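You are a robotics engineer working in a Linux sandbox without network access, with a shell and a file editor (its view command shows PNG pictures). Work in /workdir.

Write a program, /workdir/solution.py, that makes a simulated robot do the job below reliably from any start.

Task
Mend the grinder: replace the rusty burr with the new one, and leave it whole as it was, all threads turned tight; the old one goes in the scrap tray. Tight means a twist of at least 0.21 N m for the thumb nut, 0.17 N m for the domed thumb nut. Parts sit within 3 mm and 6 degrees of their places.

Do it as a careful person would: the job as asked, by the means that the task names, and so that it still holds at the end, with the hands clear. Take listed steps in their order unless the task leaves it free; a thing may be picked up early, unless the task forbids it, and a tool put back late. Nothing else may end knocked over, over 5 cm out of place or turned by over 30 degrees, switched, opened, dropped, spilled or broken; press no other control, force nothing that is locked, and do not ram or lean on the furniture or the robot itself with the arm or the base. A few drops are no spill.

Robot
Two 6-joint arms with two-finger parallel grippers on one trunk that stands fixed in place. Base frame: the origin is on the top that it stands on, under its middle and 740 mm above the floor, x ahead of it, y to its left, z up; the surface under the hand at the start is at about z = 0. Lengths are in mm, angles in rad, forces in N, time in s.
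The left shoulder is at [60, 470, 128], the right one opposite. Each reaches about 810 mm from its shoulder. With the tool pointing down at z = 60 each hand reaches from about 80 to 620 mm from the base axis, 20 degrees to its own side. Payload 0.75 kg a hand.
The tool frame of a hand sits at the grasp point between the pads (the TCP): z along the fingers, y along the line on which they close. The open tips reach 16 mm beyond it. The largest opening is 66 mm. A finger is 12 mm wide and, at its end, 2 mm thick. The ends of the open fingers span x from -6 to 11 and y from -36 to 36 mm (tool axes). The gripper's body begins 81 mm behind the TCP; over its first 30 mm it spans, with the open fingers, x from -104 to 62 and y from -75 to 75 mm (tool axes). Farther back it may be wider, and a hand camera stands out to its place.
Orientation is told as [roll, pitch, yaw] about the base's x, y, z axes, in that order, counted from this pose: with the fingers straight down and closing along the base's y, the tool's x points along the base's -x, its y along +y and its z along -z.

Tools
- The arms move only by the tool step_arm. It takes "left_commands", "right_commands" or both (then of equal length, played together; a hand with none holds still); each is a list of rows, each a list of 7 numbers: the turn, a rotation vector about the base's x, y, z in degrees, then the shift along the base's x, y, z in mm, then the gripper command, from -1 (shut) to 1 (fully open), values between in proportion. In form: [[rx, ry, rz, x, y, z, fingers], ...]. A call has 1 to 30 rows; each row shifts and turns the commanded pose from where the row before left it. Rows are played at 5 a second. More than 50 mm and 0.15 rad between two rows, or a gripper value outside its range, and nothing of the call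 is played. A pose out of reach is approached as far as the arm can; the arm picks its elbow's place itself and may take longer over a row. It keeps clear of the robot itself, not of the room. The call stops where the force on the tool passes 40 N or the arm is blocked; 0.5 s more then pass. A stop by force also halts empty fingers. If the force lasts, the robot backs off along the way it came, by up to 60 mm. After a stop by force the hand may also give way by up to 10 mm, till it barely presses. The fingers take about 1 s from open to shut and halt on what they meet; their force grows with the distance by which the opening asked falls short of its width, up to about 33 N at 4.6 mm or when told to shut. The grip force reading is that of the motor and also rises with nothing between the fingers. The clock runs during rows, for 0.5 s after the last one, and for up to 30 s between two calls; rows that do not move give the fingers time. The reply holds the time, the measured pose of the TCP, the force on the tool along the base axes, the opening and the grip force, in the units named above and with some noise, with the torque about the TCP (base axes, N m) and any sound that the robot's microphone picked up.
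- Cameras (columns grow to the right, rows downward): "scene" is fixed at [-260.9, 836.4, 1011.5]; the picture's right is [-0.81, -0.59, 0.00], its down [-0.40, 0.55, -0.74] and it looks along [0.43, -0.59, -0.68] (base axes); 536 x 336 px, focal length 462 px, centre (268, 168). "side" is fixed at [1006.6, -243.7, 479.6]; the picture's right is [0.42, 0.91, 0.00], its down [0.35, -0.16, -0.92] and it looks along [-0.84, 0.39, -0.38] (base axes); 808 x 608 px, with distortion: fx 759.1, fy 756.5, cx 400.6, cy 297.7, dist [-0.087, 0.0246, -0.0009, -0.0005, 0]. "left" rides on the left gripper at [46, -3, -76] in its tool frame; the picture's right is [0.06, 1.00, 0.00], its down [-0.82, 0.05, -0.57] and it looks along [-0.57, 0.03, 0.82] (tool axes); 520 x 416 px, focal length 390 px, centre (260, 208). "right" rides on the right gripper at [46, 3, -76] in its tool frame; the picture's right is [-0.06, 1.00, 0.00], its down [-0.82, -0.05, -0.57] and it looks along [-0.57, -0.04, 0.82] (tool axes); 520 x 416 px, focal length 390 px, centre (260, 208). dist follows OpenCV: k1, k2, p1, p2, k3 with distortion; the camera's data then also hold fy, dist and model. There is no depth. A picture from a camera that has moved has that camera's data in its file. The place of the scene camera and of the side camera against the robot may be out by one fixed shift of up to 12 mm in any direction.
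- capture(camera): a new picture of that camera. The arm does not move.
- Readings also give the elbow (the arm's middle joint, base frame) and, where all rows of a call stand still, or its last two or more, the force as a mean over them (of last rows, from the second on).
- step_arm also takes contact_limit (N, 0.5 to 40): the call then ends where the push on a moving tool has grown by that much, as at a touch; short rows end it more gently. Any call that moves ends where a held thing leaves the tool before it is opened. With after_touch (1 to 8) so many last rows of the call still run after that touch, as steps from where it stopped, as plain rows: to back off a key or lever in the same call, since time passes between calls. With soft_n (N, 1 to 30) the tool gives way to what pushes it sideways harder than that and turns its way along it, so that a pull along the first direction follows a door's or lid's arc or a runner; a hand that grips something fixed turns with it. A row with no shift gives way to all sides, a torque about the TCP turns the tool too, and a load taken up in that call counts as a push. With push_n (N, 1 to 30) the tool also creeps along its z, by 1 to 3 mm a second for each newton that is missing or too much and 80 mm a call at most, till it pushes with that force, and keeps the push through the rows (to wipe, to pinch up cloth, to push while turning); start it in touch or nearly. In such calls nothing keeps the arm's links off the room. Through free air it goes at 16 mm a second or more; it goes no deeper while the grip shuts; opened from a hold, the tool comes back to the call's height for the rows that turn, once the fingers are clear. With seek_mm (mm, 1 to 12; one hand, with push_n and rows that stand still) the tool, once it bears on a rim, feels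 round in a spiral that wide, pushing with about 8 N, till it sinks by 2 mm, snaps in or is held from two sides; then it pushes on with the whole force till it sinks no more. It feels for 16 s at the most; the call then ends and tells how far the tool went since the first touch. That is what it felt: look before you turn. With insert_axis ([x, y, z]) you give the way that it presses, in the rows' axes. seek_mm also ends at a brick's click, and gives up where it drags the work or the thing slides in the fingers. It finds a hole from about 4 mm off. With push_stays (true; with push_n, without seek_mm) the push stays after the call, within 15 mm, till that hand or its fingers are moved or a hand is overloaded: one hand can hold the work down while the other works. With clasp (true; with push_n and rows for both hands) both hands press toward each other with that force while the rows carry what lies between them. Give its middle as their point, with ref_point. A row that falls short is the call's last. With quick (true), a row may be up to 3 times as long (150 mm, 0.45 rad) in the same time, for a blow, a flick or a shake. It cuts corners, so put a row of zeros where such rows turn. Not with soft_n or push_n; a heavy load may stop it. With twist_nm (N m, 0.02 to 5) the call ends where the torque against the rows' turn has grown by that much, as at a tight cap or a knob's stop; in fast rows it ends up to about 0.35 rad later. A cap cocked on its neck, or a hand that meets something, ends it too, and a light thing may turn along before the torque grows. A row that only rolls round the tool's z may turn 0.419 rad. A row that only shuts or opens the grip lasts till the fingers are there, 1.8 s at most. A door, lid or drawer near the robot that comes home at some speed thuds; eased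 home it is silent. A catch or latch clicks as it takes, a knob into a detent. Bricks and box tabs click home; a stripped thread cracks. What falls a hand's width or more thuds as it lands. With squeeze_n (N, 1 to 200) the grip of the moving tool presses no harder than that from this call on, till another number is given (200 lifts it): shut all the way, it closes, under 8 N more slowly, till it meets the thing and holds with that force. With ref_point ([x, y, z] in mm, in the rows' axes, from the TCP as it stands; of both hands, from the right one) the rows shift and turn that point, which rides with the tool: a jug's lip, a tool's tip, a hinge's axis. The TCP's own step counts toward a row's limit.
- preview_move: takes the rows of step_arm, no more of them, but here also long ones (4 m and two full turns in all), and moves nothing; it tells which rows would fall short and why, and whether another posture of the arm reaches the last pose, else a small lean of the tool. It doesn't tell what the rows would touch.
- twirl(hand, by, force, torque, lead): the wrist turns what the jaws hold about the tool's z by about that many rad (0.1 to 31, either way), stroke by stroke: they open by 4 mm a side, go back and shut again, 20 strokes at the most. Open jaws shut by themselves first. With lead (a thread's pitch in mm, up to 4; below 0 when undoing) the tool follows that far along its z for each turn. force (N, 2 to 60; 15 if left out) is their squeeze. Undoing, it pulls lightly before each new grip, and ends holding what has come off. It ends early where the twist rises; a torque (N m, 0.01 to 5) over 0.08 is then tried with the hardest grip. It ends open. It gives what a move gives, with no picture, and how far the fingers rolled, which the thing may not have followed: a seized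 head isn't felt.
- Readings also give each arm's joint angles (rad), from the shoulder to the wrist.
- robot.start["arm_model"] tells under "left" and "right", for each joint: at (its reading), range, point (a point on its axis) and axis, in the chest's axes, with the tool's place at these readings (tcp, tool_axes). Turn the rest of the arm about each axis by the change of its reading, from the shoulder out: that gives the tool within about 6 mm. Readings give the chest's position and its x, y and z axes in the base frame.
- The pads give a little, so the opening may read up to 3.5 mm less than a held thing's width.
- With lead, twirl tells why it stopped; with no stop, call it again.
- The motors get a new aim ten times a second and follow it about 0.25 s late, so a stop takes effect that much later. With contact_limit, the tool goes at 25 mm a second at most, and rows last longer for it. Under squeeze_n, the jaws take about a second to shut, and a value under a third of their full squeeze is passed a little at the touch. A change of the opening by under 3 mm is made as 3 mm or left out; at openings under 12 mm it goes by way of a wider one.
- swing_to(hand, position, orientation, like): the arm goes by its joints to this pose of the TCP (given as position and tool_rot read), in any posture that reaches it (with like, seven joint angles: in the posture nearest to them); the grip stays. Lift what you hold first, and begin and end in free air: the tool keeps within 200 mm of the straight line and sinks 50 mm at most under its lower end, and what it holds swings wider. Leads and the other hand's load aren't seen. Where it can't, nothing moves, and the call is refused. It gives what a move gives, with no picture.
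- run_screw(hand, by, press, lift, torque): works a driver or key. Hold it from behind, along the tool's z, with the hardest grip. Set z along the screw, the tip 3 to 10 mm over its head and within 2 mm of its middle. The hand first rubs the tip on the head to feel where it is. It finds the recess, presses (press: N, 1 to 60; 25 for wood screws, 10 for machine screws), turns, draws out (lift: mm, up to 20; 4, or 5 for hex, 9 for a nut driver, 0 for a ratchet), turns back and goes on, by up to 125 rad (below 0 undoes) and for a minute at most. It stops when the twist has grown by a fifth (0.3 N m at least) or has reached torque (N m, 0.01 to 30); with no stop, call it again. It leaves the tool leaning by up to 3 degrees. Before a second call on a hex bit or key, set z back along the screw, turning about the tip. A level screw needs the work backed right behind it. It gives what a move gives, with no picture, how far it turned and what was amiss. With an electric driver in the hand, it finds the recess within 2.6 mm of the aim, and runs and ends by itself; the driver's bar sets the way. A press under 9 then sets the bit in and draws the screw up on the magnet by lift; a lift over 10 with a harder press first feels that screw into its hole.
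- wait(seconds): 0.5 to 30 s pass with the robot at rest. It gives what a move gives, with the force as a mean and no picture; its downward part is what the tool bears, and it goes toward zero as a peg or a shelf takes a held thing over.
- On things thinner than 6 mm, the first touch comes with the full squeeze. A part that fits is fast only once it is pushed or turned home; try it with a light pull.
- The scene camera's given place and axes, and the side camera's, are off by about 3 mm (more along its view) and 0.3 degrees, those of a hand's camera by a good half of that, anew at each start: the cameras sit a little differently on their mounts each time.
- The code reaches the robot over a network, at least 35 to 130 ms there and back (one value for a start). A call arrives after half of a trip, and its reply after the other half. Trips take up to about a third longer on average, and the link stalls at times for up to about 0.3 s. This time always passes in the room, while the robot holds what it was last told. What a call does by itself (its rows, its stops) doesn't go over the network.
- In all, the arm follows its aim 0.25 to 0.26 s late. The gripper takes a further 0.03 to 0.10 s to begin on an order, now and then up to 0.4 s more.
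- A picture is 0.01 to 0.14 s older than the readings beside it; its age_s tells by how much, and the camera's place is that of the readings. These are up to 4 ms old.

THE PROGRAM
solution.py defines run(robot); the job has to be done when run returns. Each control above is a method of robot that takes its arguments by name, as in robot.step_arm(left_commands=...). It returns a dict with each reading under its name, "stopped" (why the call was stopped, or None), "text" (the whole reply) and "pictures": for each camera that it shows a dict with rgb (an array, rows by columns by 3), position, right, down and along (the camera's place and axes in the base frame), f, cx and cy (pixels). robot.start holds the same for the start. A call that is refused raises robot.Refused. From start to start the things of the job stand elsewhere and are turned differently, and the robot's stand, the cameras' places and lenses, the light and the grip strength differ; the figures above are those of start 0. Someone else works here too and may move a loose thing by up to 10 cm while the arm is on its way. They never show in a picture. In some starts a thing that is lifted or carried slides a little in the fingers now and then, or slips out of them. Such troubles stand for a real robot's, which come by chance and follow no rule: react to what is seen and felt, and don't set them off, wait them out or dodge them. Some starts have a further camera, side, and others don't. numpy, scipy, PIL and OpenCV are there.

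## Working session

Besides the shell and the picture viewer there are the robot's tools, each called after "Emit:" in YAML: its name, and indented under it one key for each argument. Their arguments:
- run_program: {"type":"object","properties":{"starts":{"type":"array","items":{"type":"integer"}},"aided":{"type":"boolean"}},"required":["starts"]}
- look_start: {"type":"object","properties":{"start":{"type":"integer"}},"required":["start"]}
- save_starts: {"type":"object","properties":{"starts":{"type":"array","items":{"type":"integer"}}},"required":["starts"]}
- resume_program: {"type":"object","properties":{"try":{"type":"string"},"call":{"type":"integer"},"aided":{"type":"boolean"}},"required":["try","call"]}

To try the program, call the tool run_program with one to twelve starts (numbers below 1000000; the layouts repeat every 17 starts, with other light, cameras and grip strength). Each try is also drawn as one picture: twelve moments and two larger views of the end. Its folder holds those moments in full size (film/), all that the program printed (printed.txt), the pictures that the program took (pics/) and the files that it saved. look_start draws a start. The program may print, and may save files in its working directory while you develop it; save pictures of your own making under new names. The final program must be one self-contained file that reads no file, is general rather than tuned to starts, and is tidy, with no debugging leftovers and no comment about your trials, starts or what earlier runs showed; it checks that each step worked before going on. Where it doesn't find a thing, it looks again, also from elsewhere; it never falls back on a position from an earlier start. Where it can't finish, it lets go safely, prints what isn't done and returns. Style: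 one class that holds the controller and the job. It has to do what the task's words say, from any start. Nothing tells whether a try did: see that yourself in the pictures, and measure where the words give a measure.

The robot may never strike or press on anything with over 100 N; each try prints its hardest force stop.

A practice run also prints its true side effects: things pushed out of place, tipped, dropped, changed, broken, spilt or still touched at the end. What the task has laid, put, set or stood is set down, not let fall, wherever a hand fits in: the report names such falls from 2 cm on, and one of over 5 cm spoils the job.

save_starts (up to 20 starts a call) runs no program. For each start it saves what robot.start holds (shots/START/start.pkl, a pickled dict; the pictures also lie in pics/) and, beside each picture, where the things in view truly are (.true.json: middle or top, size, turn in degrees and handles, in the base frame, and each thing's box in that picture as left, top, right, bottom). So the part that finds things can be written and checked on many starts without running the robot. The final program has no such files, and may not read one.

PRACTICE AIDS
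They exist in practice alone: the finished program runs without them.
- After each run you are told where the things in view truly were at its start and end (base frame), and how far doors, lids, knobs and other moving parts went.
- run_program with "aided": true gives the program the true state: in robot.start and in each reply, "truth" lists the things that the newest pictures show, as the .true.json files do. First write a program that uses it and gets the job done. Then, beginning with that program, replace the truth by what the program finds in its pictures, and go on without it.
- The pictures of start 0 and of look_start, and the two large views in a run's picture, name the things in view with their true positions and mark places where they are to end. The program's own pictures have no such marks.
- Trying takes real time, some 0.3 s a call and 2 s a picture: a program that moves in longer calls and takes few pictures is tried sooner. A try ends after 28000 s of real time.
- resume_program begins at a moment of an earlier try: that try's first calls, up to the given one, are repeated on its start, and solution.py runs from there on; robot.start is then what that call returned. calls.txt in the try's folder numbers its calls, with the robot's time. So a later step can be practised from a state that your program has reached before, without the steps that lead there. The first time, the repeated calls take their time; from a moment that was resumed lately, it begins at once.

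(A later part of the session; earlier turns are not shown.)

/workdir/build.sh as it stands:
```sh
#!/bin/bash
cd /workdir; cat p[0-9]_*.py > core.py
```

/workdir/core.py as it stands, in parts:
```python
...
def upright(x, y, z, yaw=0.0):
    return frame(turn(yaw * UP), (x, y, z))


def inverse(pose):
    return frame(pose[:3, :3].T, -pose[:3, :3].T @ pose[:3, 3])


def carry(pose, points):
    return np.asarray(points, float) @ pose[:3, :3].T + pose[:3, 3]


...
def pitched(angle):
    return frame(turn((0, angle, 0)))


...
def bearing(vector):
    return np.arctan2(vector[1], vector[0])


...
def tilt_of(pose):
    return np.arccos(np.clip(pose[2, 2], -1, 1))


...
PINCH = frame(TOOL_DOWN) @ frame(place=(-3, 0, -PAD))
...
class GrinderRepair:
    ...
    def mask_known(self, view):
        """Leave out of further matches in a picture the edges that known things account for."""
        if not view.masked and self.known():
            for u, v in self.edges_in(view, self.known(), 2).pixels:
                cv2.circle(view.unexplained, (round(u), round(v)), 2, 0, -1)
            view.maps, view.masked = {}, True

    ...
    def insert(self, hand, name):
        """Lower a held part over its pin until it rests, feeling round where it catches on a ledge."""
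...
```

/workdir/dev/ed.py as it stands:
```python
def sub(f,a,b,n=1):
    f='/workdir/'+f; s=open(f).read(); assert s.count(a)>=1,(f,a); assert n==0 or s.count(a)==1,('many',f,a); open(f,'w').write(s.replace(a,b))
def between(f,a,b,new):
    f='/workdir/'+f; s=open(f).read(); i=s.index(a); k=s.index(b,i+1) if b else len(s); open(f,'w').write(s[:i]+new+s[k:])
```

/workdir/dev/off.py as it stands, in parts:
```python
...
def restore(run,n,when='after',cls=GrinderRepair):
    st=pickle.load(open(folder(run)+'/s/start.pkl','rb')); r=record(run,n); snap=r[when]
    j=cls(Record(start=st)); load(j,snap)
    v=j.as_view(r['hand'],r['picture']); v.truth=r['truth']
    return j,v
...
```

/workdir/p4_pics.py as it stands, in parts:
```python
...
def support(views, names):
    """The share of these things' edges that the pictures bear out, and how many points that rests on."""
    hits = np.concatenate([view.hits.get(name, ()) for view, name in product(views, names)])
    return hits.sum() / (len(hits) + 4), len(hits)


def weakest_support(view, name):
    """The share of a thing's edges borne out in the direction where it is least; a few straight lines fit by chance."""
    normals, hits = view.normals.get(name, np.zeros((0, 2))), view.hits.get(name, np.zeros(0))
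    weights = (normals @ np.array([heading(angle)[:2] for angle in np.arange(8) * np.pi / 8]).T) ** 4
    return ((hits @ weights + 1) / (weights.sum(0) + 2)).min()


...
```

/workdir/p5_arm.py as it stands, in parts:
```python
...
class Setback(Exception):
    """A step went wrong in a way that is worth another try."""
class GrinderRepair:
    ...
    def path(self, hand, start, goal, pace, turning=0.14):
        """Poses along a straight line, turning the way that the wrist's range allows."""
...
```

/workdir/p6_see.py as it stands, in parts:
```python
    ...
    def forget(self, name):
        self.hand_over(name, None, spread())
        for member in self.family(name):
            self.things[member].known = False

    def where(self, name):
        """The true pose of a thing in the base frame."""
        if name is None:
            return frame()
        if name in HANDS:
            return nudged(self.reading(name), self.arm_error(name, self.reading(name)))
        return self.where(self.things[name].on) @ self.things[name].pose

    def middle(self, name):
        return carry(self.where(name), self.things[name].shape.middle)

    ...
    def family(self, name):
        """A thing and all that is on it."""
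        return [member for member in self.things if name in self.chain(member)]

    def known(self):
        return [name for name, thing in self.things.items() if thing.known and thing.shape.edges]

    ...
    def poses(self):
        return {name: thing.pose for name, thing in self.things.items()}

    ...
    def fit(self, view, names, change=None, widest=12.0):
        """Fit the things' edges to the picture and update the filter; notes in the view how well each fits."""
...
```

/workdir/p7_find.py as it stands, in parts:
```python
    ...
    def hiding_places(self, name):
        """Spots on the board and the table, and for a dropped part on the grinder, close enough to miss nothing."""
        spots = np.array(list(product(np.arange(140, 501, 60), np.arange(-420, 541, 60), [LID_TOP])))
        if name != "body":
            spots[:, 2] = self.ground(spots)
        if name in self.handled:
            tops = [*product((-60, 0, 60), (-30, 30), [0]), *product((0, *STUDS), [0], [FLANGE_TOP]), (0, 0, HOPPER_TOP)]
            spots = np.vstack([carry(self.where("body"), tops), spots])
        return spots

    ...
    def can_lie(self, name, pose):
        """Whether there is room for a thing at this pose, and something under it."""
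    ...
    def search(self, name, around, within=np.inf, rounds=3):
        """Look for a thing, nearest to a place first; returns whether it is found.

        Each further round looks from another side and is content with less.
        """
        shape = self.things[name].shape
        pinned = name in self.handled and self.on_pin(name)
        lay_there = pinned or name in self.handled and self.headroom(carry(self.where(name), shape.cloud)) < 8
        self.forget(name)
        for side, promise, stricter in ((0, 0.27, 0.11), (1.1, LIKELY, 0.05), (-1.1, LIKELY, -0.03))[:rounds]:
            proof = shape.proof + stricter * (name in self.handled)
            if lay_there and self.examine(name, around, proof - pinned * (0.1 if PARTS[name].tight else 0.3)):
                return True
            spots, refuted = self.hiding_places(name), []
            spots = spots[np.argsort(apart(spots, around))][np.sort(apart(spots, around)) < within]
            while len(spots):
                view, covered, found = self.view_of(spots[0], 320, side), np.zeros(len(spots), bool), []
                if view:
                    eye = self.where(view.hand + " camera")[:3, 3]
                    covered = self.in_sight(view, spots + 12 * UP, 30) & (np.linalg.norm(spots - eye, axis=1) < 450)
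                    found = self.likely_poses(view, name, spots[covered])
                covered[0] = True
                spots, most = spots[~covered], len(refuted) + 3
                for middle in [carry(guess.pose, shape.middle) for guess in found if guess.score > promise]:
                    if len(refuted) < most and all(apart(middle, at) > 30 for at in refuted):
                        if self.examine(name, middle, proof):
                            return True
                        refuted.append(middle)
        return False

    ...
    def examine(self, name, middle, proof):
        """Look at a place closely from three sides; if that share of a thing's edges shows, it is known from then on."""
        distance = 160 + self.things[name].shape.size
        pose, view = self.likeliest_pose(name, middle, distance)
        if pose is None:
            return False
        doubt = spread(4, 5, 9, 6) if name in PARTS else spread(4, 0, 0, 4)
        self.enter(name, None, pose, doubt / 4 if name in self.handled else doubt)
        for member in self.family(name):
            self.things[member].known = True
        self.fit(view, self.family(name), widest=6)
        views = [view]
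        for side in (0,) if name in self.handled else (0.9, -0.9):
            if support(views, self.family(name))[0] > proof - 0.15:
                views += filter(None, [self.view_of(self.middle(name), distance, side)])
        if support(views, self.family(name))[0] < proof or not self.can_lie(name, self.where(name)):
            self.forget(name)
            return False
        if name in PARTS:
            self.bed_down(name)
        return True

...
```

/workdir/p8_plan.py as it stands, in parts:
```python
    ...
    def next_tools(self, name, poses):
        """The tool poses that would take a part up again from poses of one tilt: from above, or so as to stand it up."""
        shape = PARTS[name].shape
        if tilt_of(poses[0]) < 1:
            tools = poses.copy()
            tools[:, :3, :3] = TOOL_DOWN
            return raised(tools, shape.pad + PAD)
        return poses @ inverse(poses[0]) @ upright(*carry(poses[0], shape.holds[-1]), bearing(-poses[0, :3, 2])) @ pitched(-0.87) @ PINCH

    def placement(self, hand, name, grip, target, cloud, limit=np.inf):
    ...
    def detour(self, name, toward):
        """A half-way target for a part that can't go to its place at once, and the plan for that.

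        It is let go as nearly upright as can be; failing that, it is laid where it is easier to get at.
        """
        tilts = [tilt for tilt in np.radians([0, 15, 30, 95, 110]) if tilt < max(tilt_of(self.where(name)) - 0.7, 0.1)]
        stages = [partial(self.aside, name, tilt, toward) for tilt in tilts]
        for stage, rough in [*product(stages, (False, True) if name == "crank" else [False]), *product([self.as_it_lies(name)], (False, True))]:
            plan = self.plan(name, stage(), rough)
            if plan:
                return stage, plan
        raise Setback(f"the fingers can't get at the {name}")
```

```bash
cd /workdir; sed -n 1554,1604p runs/019_start28/log.txt | grep -E " #|match" | cut -c1-170; cat > /tmp/t9.py <<'E'
import sys; sys.path.insert(0,'/workdir/dev')
from off import *
for n in (221,222):
    j,v=restore('019_start28',n); k=j.things['ring'].known; j.things['ring'].known=False; j.mask_known(v); j.things['ring'].known=True
    j.fit(v,j.known()); print(n,k,support([v],['ring']),weakest_support(v,'ring'))
E
python3 /tmp/t9.py; grep -n "handled\|keep_off" p5_arm.py; sed -n 1,75p p5_arm.py
```

```text
1392.5     #218 l arm[1.8 1.0 0.7][-2.2 0.2 -1.0] board:179/0.98 tray:66/0.74 body:311/0.80 rusty_burr:42/0.78 new_burr:52/0.74 hopper:147/0.93 second_nut:39/0.89 crank:7
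1397.8   match ring n=146 reach 44 0.4s: 0.32[208.4 39.4 40.1] 0.30[208.3 34.5 40.1] 0.27[227.9 43.0 38.4]
1397.8   match ring n=60 reach 6 0.1s: 0.32[229.2 42.3 38.4] 0.31[206.3 39.6 40.1] 0.27[232.1 38.4 38.4]
1397.8     #219 l arm[0.2 2.7 1.2][-2.5 0.3 0.5] board:134/0.97 tray:27/0.31 body:367/0.77 rusty_burr:13/0.60 new_burr:82/0.75 second_nut:7/0.61 ring:89/0.47  ERR body[4.
1403.0   match ring n=146 reach 44 0.4s: 0.51[224.5 53.4 40.1] 0.49[224.0 37.6 40.1] 0.26[233.1 33.8 38.4]
1403.0   match ring n=60 reach 6 0.1s: 0.40[223.4 51.7 40.1] 0.39[223.0 36.8 40.1] 0.28[228.2 34.6 39.1]
1403.0     #220 l arm[0.3 2.8 1.2][-2.5 0.3 0.4] board:190/0.83 tray:7/0.27 body:437/0.67 new_burr:98/0.82 second_nut:3/0.28 domed_nut:10/0.59 ring:106/0.53  ERR body[4.9
1407.0   match ring n=146 reach 44 0.4s: 0.43[224.6 53.2 40.1] 0.41[224.3 52.7 40.1] 0.29[227.9 53.3 40.1]
1407.0   match ring n=60 reach 6 0.1s: 0.50[224.3 52.7 40.1] 0.48[224.6 53.2 40.1] 0.27[232.8 30.5 40.1]
1407.0     #221 l arm[0.0 2.9 1.5][-2.4 0.3 0.4] board:105/0.93 tray:53/0.65 body:421/0.72 rusty_burr:43/0.83 new_burr:100/0.80 second_nut:6/0.51 domed_nut:12/0.17 ring:1
1410.8  #222 l arm[0.3 3.1 1.4][-2.4 0.4 0.5] board:100/0.88 tray:55/0.60 body:394/0.71 rusty_burr:47/0.84 new_burr:102/0.82 ring:191/0.78 second_nut:2/0.11 domed_nut:10/
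221 True (np.float64(0.7390131185571484), 138) 0.3221849389458867
222 True (np.float64(0.7854911444845661), 190) 0.21963487276929866
39:        self.keep_off = []
40:        self.handled = set()
# ---------------------------------------------------------------------------- the robot

HANDS = ("left", "right")
JOINTS = [0, 1, 3, 4, 5, 6]
JOINT_DOUBT = np.radians([1.2, 0.6, 0.6, 3.0, 2.2, 2.0])
# How far the tool hangs from its aim, as a shift and a turn, for an arm that points along x.
SAG = np.array([(-3.0, 0, -13), (0, 0.02, 0)])
# A swing of the joints' aims that dies away, in dead bands: it leaves no joint held off by its friction.
# A stretched arm needs the slow one.
TREMOR = (1.5, 1.5, -1.1, -1.1, 0.7, 0.7, 0)
SLOW_TREMOR = (0.8, 1.5, 1.5, 0.6, -0.3, -1.1, -1.1, -0.2, 0.7, 0.7, 0)
TREMOR_SENSE = np.array([1, -1, 1, -1, -1, 0])
FULL_SQUEEZE = 200
ARM_LENGTH = 606.0
HAND_LENGTH = 200.0
LONGEST_STRETCH = 584.0
WIDEST_TWIST = 2.75
ATTEMPTS = 6
RUNNING_TWIST = 0.15
SLIPPING_TWIST = 0.25
TWIST_MARGIN = 0.08
# Offsets (ahead of the hand, to its side, yaw) to try in turn where a part catches on a ledge.
FEELERS = np.array([(0.85 * i ** 0.5 * np.cos(2.4 * i), 0.6 * i ** 0.5 * np.sin(2.4 * i), 0.03 * np.sin(1.9 * i)) for i in range(20)])


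class Setback(Exception):
    """A step went wrong in a way that is worth another try."""


class GrinderRepair:
    """Controller of both arms, the model of the scene, and the job itself."""

    def __init__(self, robot):
        self.robot = robot
        self.reply = robot.start
        self.arms = {hand: self.describe_arm(hand) for hand in HANDS}
        self.things = {}
        self.covariance = np.zeros((0, 0))
        self.keep_off = []
        self.handled = set()
        self.tightened = set()
        for hand in HANDS:
            picture = robot.start["pictures"][hand]
            axes = Rotation.from_matrix(np.array([picture[k] for k in ("right", "down", "along")]).T).as_matrix()
            mount = inverse(self.reading(hand)) @ frame(axes, picture["position"])
            for name in (hand, hand + " joints", hand + " camera"):
                self.add(name, make_shape())
            self.add(hand + " fingers", make_shape(finger_edges(FULL_OPENING)))
            self.doubt_arm(hand)
            self.enter(hand + " camera", hand, mount, spread(2, 2, 0.2, 0.2))
            self.things[hand + " fingers"].on = hand
        for name in ("board", "peg", "tray", "body", *PARTS):
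            self.add(name, PARTS[name].shape if name in PARTS else SHAPES[name])
        for name in ("rusty burr", *ABOVE_THE_BURR):
            self.enter(name, "body", PARTS[name].seat, spread(0.2, 0.1, 0, 0.2))
        self.forget("body")

    # ------------------------------------------------------------------------ kinematics

    def describe_arm(self, hand):
        model, chest = self.reply["arm_model"][hand], np.array(self.reply["chest position"])
        points = np.array(model["point"])[JOINTS] + chest
        axes = Rotation.from_matrix(np.array(model["tool_axes"]).T).as_matrix()
        return Record(angles=np.array(model["at"])[JOINTS], points=points, axes=unit(np.array(model["axis"])[JOINTS]),
                      shoulder=points[1], tool=frame(axes, model["tcp"] + chest), aim=None, sag=SAG.copy(), landings=0,
                      opening=FULL_OPENING, wide=FULL_OPENING, last_look=self.reading(hand), taken=frame(), idle=False)

    def reading(self, hand):
        """The pose of the tool as the motors tell it."""
        axes = Rotation.from_euler("xyz", self.reply[hand + "_tool_rot"]).as_matrix() @ TOOL_DOWN
        return frame(axes, self.reply[hand + "_position"])

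    def width(self, hand):
        return self.reply[hand + "_grip_width"]
```

```bash
cd /workdir; cat > /tmp/e3.py <<'E'
import sys; sys.path.insert(0,'/workdir/dev')
from ed import *
sub('p5_arm.py',"        self.tightened = set()\n","        self.tightened = set()\n        self.mistrusted = {}\n")
sub('p7_find.py','''        Each further round looks from another side and is content with less.
''','''        Each further round looks from another side and is content with less. The first leaves out a mistrusted place.
''')
sub('p7_find.py','''            if lay_there and self.examine(''','''            refuted = self.mistrusted.pop(name, [])
            if lay_there and not refuted and self.examine(''')
sub('p7_find.py',"spots, refuted = self.hiding_places(name), []","spots = self.hiding_places(name)")
sub('p7_find.py','''        if support(views, self.family(name))[0] < proof or not self.can_lie(name, self.where(name)):
''','''        lopsided = name in self.handled and np.mean([weakest_support(view, name) for view in views]) < proof - 0.15
        if support(views, self.family(name))[0] < proof or lopsided or not self.can_lie(name, self.where(name)):
''')
sub('p8_plan.py','''        raise Setback(f"the fingers can't get at the {name}")''','''        if name in self.handled:
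            self.mistrusted[name] = [self.middle(name)]
            self.forget(name)
        raise Setback(f"the fingers can't get at the {name}")''')
sub('p8_plan.py','''        return poses @ inverse(poses[0]) @ upright(*carry(poses[0], shape.holds[-1]), bearing(-poses[0, :3, 2])) @ pitched(-0.87) @ PINCH
''','''        across = poses[0, :3, 0] if shape.period and tilt_of(poses[0]) > 2.4 else -poses[0, :3, 2]
        return poses @ inverse(poses[0]) @ upright(*carry(poses[0], shape.holds[-1]), bearing(across)) @ pitched(-0.87) @ PINCH
''')
E
python3 /tmp/e3.py; ./build.sh; time python3 dev/fake.py 3 5 2>&1 | tail -8; sed -n 75,273p p5_arm.py
```

```text
--- 3
The grinder is mended.
END steps 18 clock 1535 calls 615 pics 0 wall 33 cpu 32
looks 266 hits 83 ik 0
--- 5
The grinder is mended.
END steps 18 clock 1448 calls 579 pics 0 wall 26 cpu 57
looks 251 hits 24 ik 0
        return self.reply[hand + "_grip_width"]

    def forward(self, hand, angles):
        """Tool pose and Jacobian at these joint angles."""
        arm, pose, axes, points = self.arms[hand], frame(), [], []
        for point, axis, change in zip(arm.points, arm.axes, angles - arm.angles):
            axes.append(pose[:3, :3] @ axis)
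            points.append(carry(pose, point))
            pose = pose @ swung(frame(), axis * change, point)
        pose = pose @ arm.tool
        return pose, np.vstack([np.cross(axes, pose[:3, 3] - points).T, np.transpose(axes)])

    def angles_after(self, hand, way):
        """The joint angles at the end of a way that begins near the present pose."""
        angles = np.array(self.reply[hand + "_joint angles"])[JOINTS]
        weights = np.repeat([1, HAND_LENGTH], 3)
        for pose in [*way, *way[-1:] * 5]:
            now, jacobian = self.forward(hand, angles)
            scaled = jacobian * weights[:, None]
            angles = angles + np.linalg.solve(scaled.T @ scaled + 400 * np.eye(6), scaled.T @ (gap(now, pose) * weights))
        return angles

    def wrist(self, hand, poses):
        """From the shoulder to the wrist."""
        return poses[..., :3, 3] - HAND_LENGTH * poses[..., :3, 2] - self.arms[hand].shoulder

    def azimuth(self, hand, place):
        return bearing(np.asarray(place)[:2] - self.arms[hand].shoulder[:2])

    def nearer_hand(self, place):
        return min(HANDS, key=lambda hand: apart(place, self.arms[hand].shoulder))

    @staticmethod
    def other(hand):
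        return HANDS[hand == "left"]

    def joint_motions(self, hand, poses):
        """How the tool moves with each joint at these poses: a six-vector for each."""
        pointing, wrist = poses[..., :3, 2], self.wrist(hand, poses)
        across = unit(np.cross(UP, wrist))
        fold = np.sqrt(np.maximum(ARM_LENGTH ** 2 - (wrist ** 2).sum(-1, keepdims=True), 0))
        forearm, beyond = (wrist - fold * unit(np.cross(wrist, across))) / 2, HAND_LENGTH * pointing
        axes = unit(np.stack([UP + 0 * across, across, across, forearm, np.cross(forearm, pointing), pointing], -2))
        levers = np.stack([wrist + beyond, wrist + beyond, forearm + beyond, beyond, beyond, beyond], -2)
        return np.concatenate([np.cross(axes, levers), axes], -1)

    def arm_error(self, hand, poses):
        """How far the tool truly is from its reading at these poses: by the zeros of the joints, and by a remainder."""
        return self.things[hand + " joints"].pose @ self.joint_motions(hand, poses) + gap(frame(), self.things[hand].pose)

    def posture(self, hand, poses):
        """The arm's stretch, and the bend and twist of its wrist, at these true tool poses."""
        pointing, error = poses[..., :3, 2], self.arm_error(hand, poses)
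        wrist = self.wrist(hand, poses) - error[..., :3] + HAND_LENGTH * np.cross(error[..., 3:], pointing)
        out, up = apart(wrist, (0, 0)), wrist[..., 2]
        stretch, azimuth = np.hypot(out, up), np.arctan2(wrist[..., 1], wrist[..., 0])
        forearm = np.arctan2(out, up) + np.arccos(np.minimum(stretch / ARM_LENGTH, 1))
        outward = pointing[..., 0] * np.cos(azimuth) + pointing[..., 1] * np.sin(azimuth)
        bend = np.arccos(np.clip(np.sin(forearm) * outward + np.cos(forearm) * pointing[..., 2], -1, 1))
        return Record(out=out, stretch=stretch, bend=bend, azimuth=azimuth, twist=wrap(yaw_of(poses) - azimuth))

    def leeway(self, hand):
        """How much of its reserve of reach and room a hand may use; it is kept for a load that shifts in the fingers."""
        return 1.0 if self.held(hand) else 0.0

    def strain(self, hand, poses):
        """How awkward these true tool poses are for the arm; infinite where it can't take them."""
        arm = self.posture(hand, poses)
        lean = np.degrees(np.arccos(np.clip(-poses[..., 2, 2], -1, 1)))
        cost = (np.maximum(arm.stretch - 540, 0) / 30) ** 2 + (arm.twist / 1.5) ** 2 + lean / 6 + 60 * np.abs(poses[..., 2, 1])
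        more = self.leeway(hand)
        able = ((arm.out > 110) & (arm.stretch > 215) & (arm.stretch <= LONGEST_STRETCH + 10 * more) & (arm.bend < 2.1)
                & (arm.bend > 0.35 - 0.1 * more) & (np.abs(arm.twist) <= WIDEST_TWIST + 0.1 * more) & (lean < 56 + 6 * more)
                & (np.abs(poses[..., 2, 1]) < 0.27 + 0.25 * more))
        return np.where(able, cost, np.inf)

    def within_reach(self, hand, pose, about=None):
        """The pose, leant outward about a point (the pads, if none is given) as far as the arm's length asks."""
        about = carry(pose, (0, 0, PAD)) if about is None else about
        step = np.radians(0.5) * heading(self.azimuth(hand, about) - np.pi / 2)
        for _ in range(80):
            arm = self.posture(hand, pose)
            if arm.stretch <= LONGEST_STRETCH + 10 * self.leeway(hand) and arm.bend < 2.1:
                break
            pose = swung(pose, step, about)
        return pose

    def arm_axes(self, hand, place):
        """The axes that turn with the arm about its shoulder; its sag is counted in them."""
        return turn(self.azimuth(hand, place) * UP)

    def aim_for(self, hand, pose):
        """The aim at which the tool comes to rest at this true pose."""
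        reading = nudged(pose, -self.arm_error(hand, nudged(pose, -self.arm_error(hand, pose))))
        aim = nudged(reading, -(self.arms[hand].sag @ self.arm_axes(hand, pose[:3, 3]).T).ravel())
        wrist = self.wrist(hand, aim)
        return frame(place=min(ARM_LENGTH - 4 - np.linalg.norm(wrist), 0) * unit(wrist)) @ aim

    def tremor(self, hand, way):
        """The aims that shake the joints loose at the end of a way; the shoulder's friction grows with its load."""
        reach, angles = apart(way[-1][:3, 3], self.arms[hand].shoulder), self.angles_after(hand, way)
        dead_band = np.array([3, 5 + 0.031 * reach, 8, 3, 4.5, 4]) * 1e-3
        rest = self.forward(hand, angles)[0]
        sizes = SLOW_TREMOR if np.linalg.norm(self.wrist(hand, way[-1])) > 565 else TREMOR
        return [nudged(way[-1], gap(rest, self.forward(hand, angles + size * dead_band * TREMOR_SENSE)[0])) for size in sizes]

    # ------------------------------------------------------------------------ moving

    def fix_aim(self, hand):
        """Aim the arm at where it is; at the start and after a stop its aim is unknown."""
        arm, aim = self.arms[hand], self.aim_for(hand, self.where(hand))
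        turned = Rotation.from_matrix(aim[:3, :3] @ TOOL_DOWN).as_euler("xyz")
        try:
            self.reply = self.robot.swing_to(hand=hand, position=aim[:3, 3].tolist(), orientation=turned.tolist(),
                                             like=list(self.reply[hand + "_joint angles"]))
            arm.aim = aim
        except self.robot.Refused:
            arm.aim = self.reading(hand)

    def play(self, hand, poses=(), opening=None, rest=0, **options):
        """Lead the arm's aim through the poses, one a row; returns whether a rise in twist ended that."""
        arm = self.arms[hand]
        arm.opening, arm.idle = arm.opening if opening is None else opening, False
        grip = float(np.clip(2 * arm.opening / FULL_OPENING - 1, -1, 1))
        poses = [arm.aim, *poses]
        poses += poses[-1:] * rest
        for first in range(0, len(poses) - 1, 30):
            batch = poses[first:first + 31]
            steps = [gap(a, b) for a, b in zip(batch, batch[1:])]
            rows = [[*np.degrees(s[3:]).tolist(), *s[:3].tolist(), grip] for s in steps]
            self.reply = self.robot.step_arm(**{hand + "_commands": rows}, **options)
            stop = self.reply["stopped"] or next((key for key in self.reply if "out of reach" in key), None)
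            if stop:
                self.fix_aim(hand)
                if "twist_nm" in options and "torque" in stop:
                    return True
                raise Setback(stop)
            arm.aim = batch[-1]
        return False

    def path(self, hand, start, goal, pace, turning=0.14):
        """Poses along a straight line, turning the way that the wrist's range allows."""
        ends = self.posture(hand, np.array([start, goal]))
        swing = np.diff(ends.twist + ends.azimuth)[0]
        lean = turn_of(turn(-swing * UP) @ goal[:3, :3] @ start[:3, :3].T)
        shift = goal[:3, 3] - start[:3, 3]
        count = int(max(np.linalg.norm(shift) / pace, (abs(swing) + np.linalg.norm(lean)) / turning)) + 1
        return [frame(turn(s * swing * UP) @ turn(s * lean) @ start[:3, :3], start[:3, 3] + s * shift)
                for s in np.arange(1, count + 1) / count]

    def glide(self, hand, *goals, pace=8, opening=None):
        """Pass through these true tool poses and come to rest at the last; returns how far the tool stays above it."""
        way = [self.arms[hand].aim]
        for goal in goals:
            way += self.path(hand, way[-1], self.aim_for(hand, goal), pace)
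        self.play(hand, way[1:] + self.tremor(hand, way), opening)
        return gap(goals[-1], self.where(hand))[2]

    def learn_sag(self, hand, goal, share):
        self.arms[hand].sag += share * gap(goal, self.where(hand)).reshape(2, 3) @ self.arm_axes(hand, goal[:3, 3])

    def move(self, hand, *goals, pace=8, opening=None):
        """Glide through free air, and learn from where the tool ends how the arm sags there."""
        arm, far = self.arms[hand], max(np.linalg.norm(gap(self.where(hand), goal)[:3]) for goal in goals) > 50
        if self.glide(hand, *goals, pace=pace, opening=opening) > 8 and not far and self.reply[hand + "_force"][2] > 9:
            raise Setback("the hand has met something")
        arm.landings = 1 if far else min(arm.landings + 1, 3)
        self.learn_sag(hand, goals[-1], 1 / arm.landings)

    def land(self, hand, goal):
        """Glide a short way down; returns False if something holds the tool up."""
        lag = self.glide(hand, goal, pace=5)
        if lag < 4.5:
            self.learn_sag(hand, goal, 0.4)
        return lag < 3.5

    def is_at(self, hand, goal, level, height):
        miss = gap(self.where(hand), goal)
        return np.hypot(*miss[:2]) < level and abs(miss[2]) < height and np.hypot(*miss[3:5]) < 0.01 + 0.01 * level

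    def settle(self, hand, goal):
        """Bring the tool exactly to a true pose close by; with each try a little less exactly will do."""
        height = 1.5 if self.posture(hand, goal).stretch < 580 else 2.5
        for slack in np.linspace(1, 2, 12):
            if self.is_at(hand, goal, slack, height * slack):
                return
            self.move(hand, goal)
        raise Setback("the hand doesn't come to rest where it should")

    def ease(self, hand, opening=None):
        """Stay where the tool is and stop pressing; then open the fingers, if asked to."""
        self.play(hand, self.path(hand, self.arms[hand].aim, self.aim_for(hand, self.where(hand)), 20))
        if opening:
            self.play(hand, opening=opening, rest=1)

    def roll(self, hand, by, opening=None, step=0.4, **options):
        """Open or shut the fingers, then roll about the tool's axis; a positive angle undoes a nut."""
        aim, count = self.arms[hand].aim, int(abs(by) / step) + 1
        return self.play(hand, [aim @ upright(0, 0, 0, -by * i / count) for i in range(count + 1)], opening, **options)
real	1m0.085s
user	0m57.362s
sys	0m0.210s
```

```bash
cd /workdir; cp core.py solution.py; mkdir -p old/v9; cp p*.py core.py old/v9/; head -30 solution.py
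```

```text
"""Mend the grinder: take it apart, swap the rusty burr for the new one, and put it together.

The arms' readings are only roughly true, so the hand cameras do the measuring: the edges of a
3-D model of every thing are fitted to each picture, and one Kalman filter keeps the poses of
the things, the errors of each arm and the mount of each camera. Lengths are in mm, angles in rad.
"""
from functools import partial
from itertools import product
from types import SimpleNamespace as Record

import cv2
import numpy as np
from scipy.spatial import cKDTree
from scipy.spatial.transform import Rotation

# ---------------------------------------------------------------------------- poses

UP = np.array([0.0, 0.0, 1.0])
TOOL_DOWN = np.diag([-1.0, 1.0, -1.0])


def turn(vector):
    return Rotation.from_rotvec(vector).as_matrix()


def turn_of(matrix):
    return Rotation.from_matrix(matrix).as_rotvec()


def frame(axes=np.eye(3), place=(0, 0, 0)):
```

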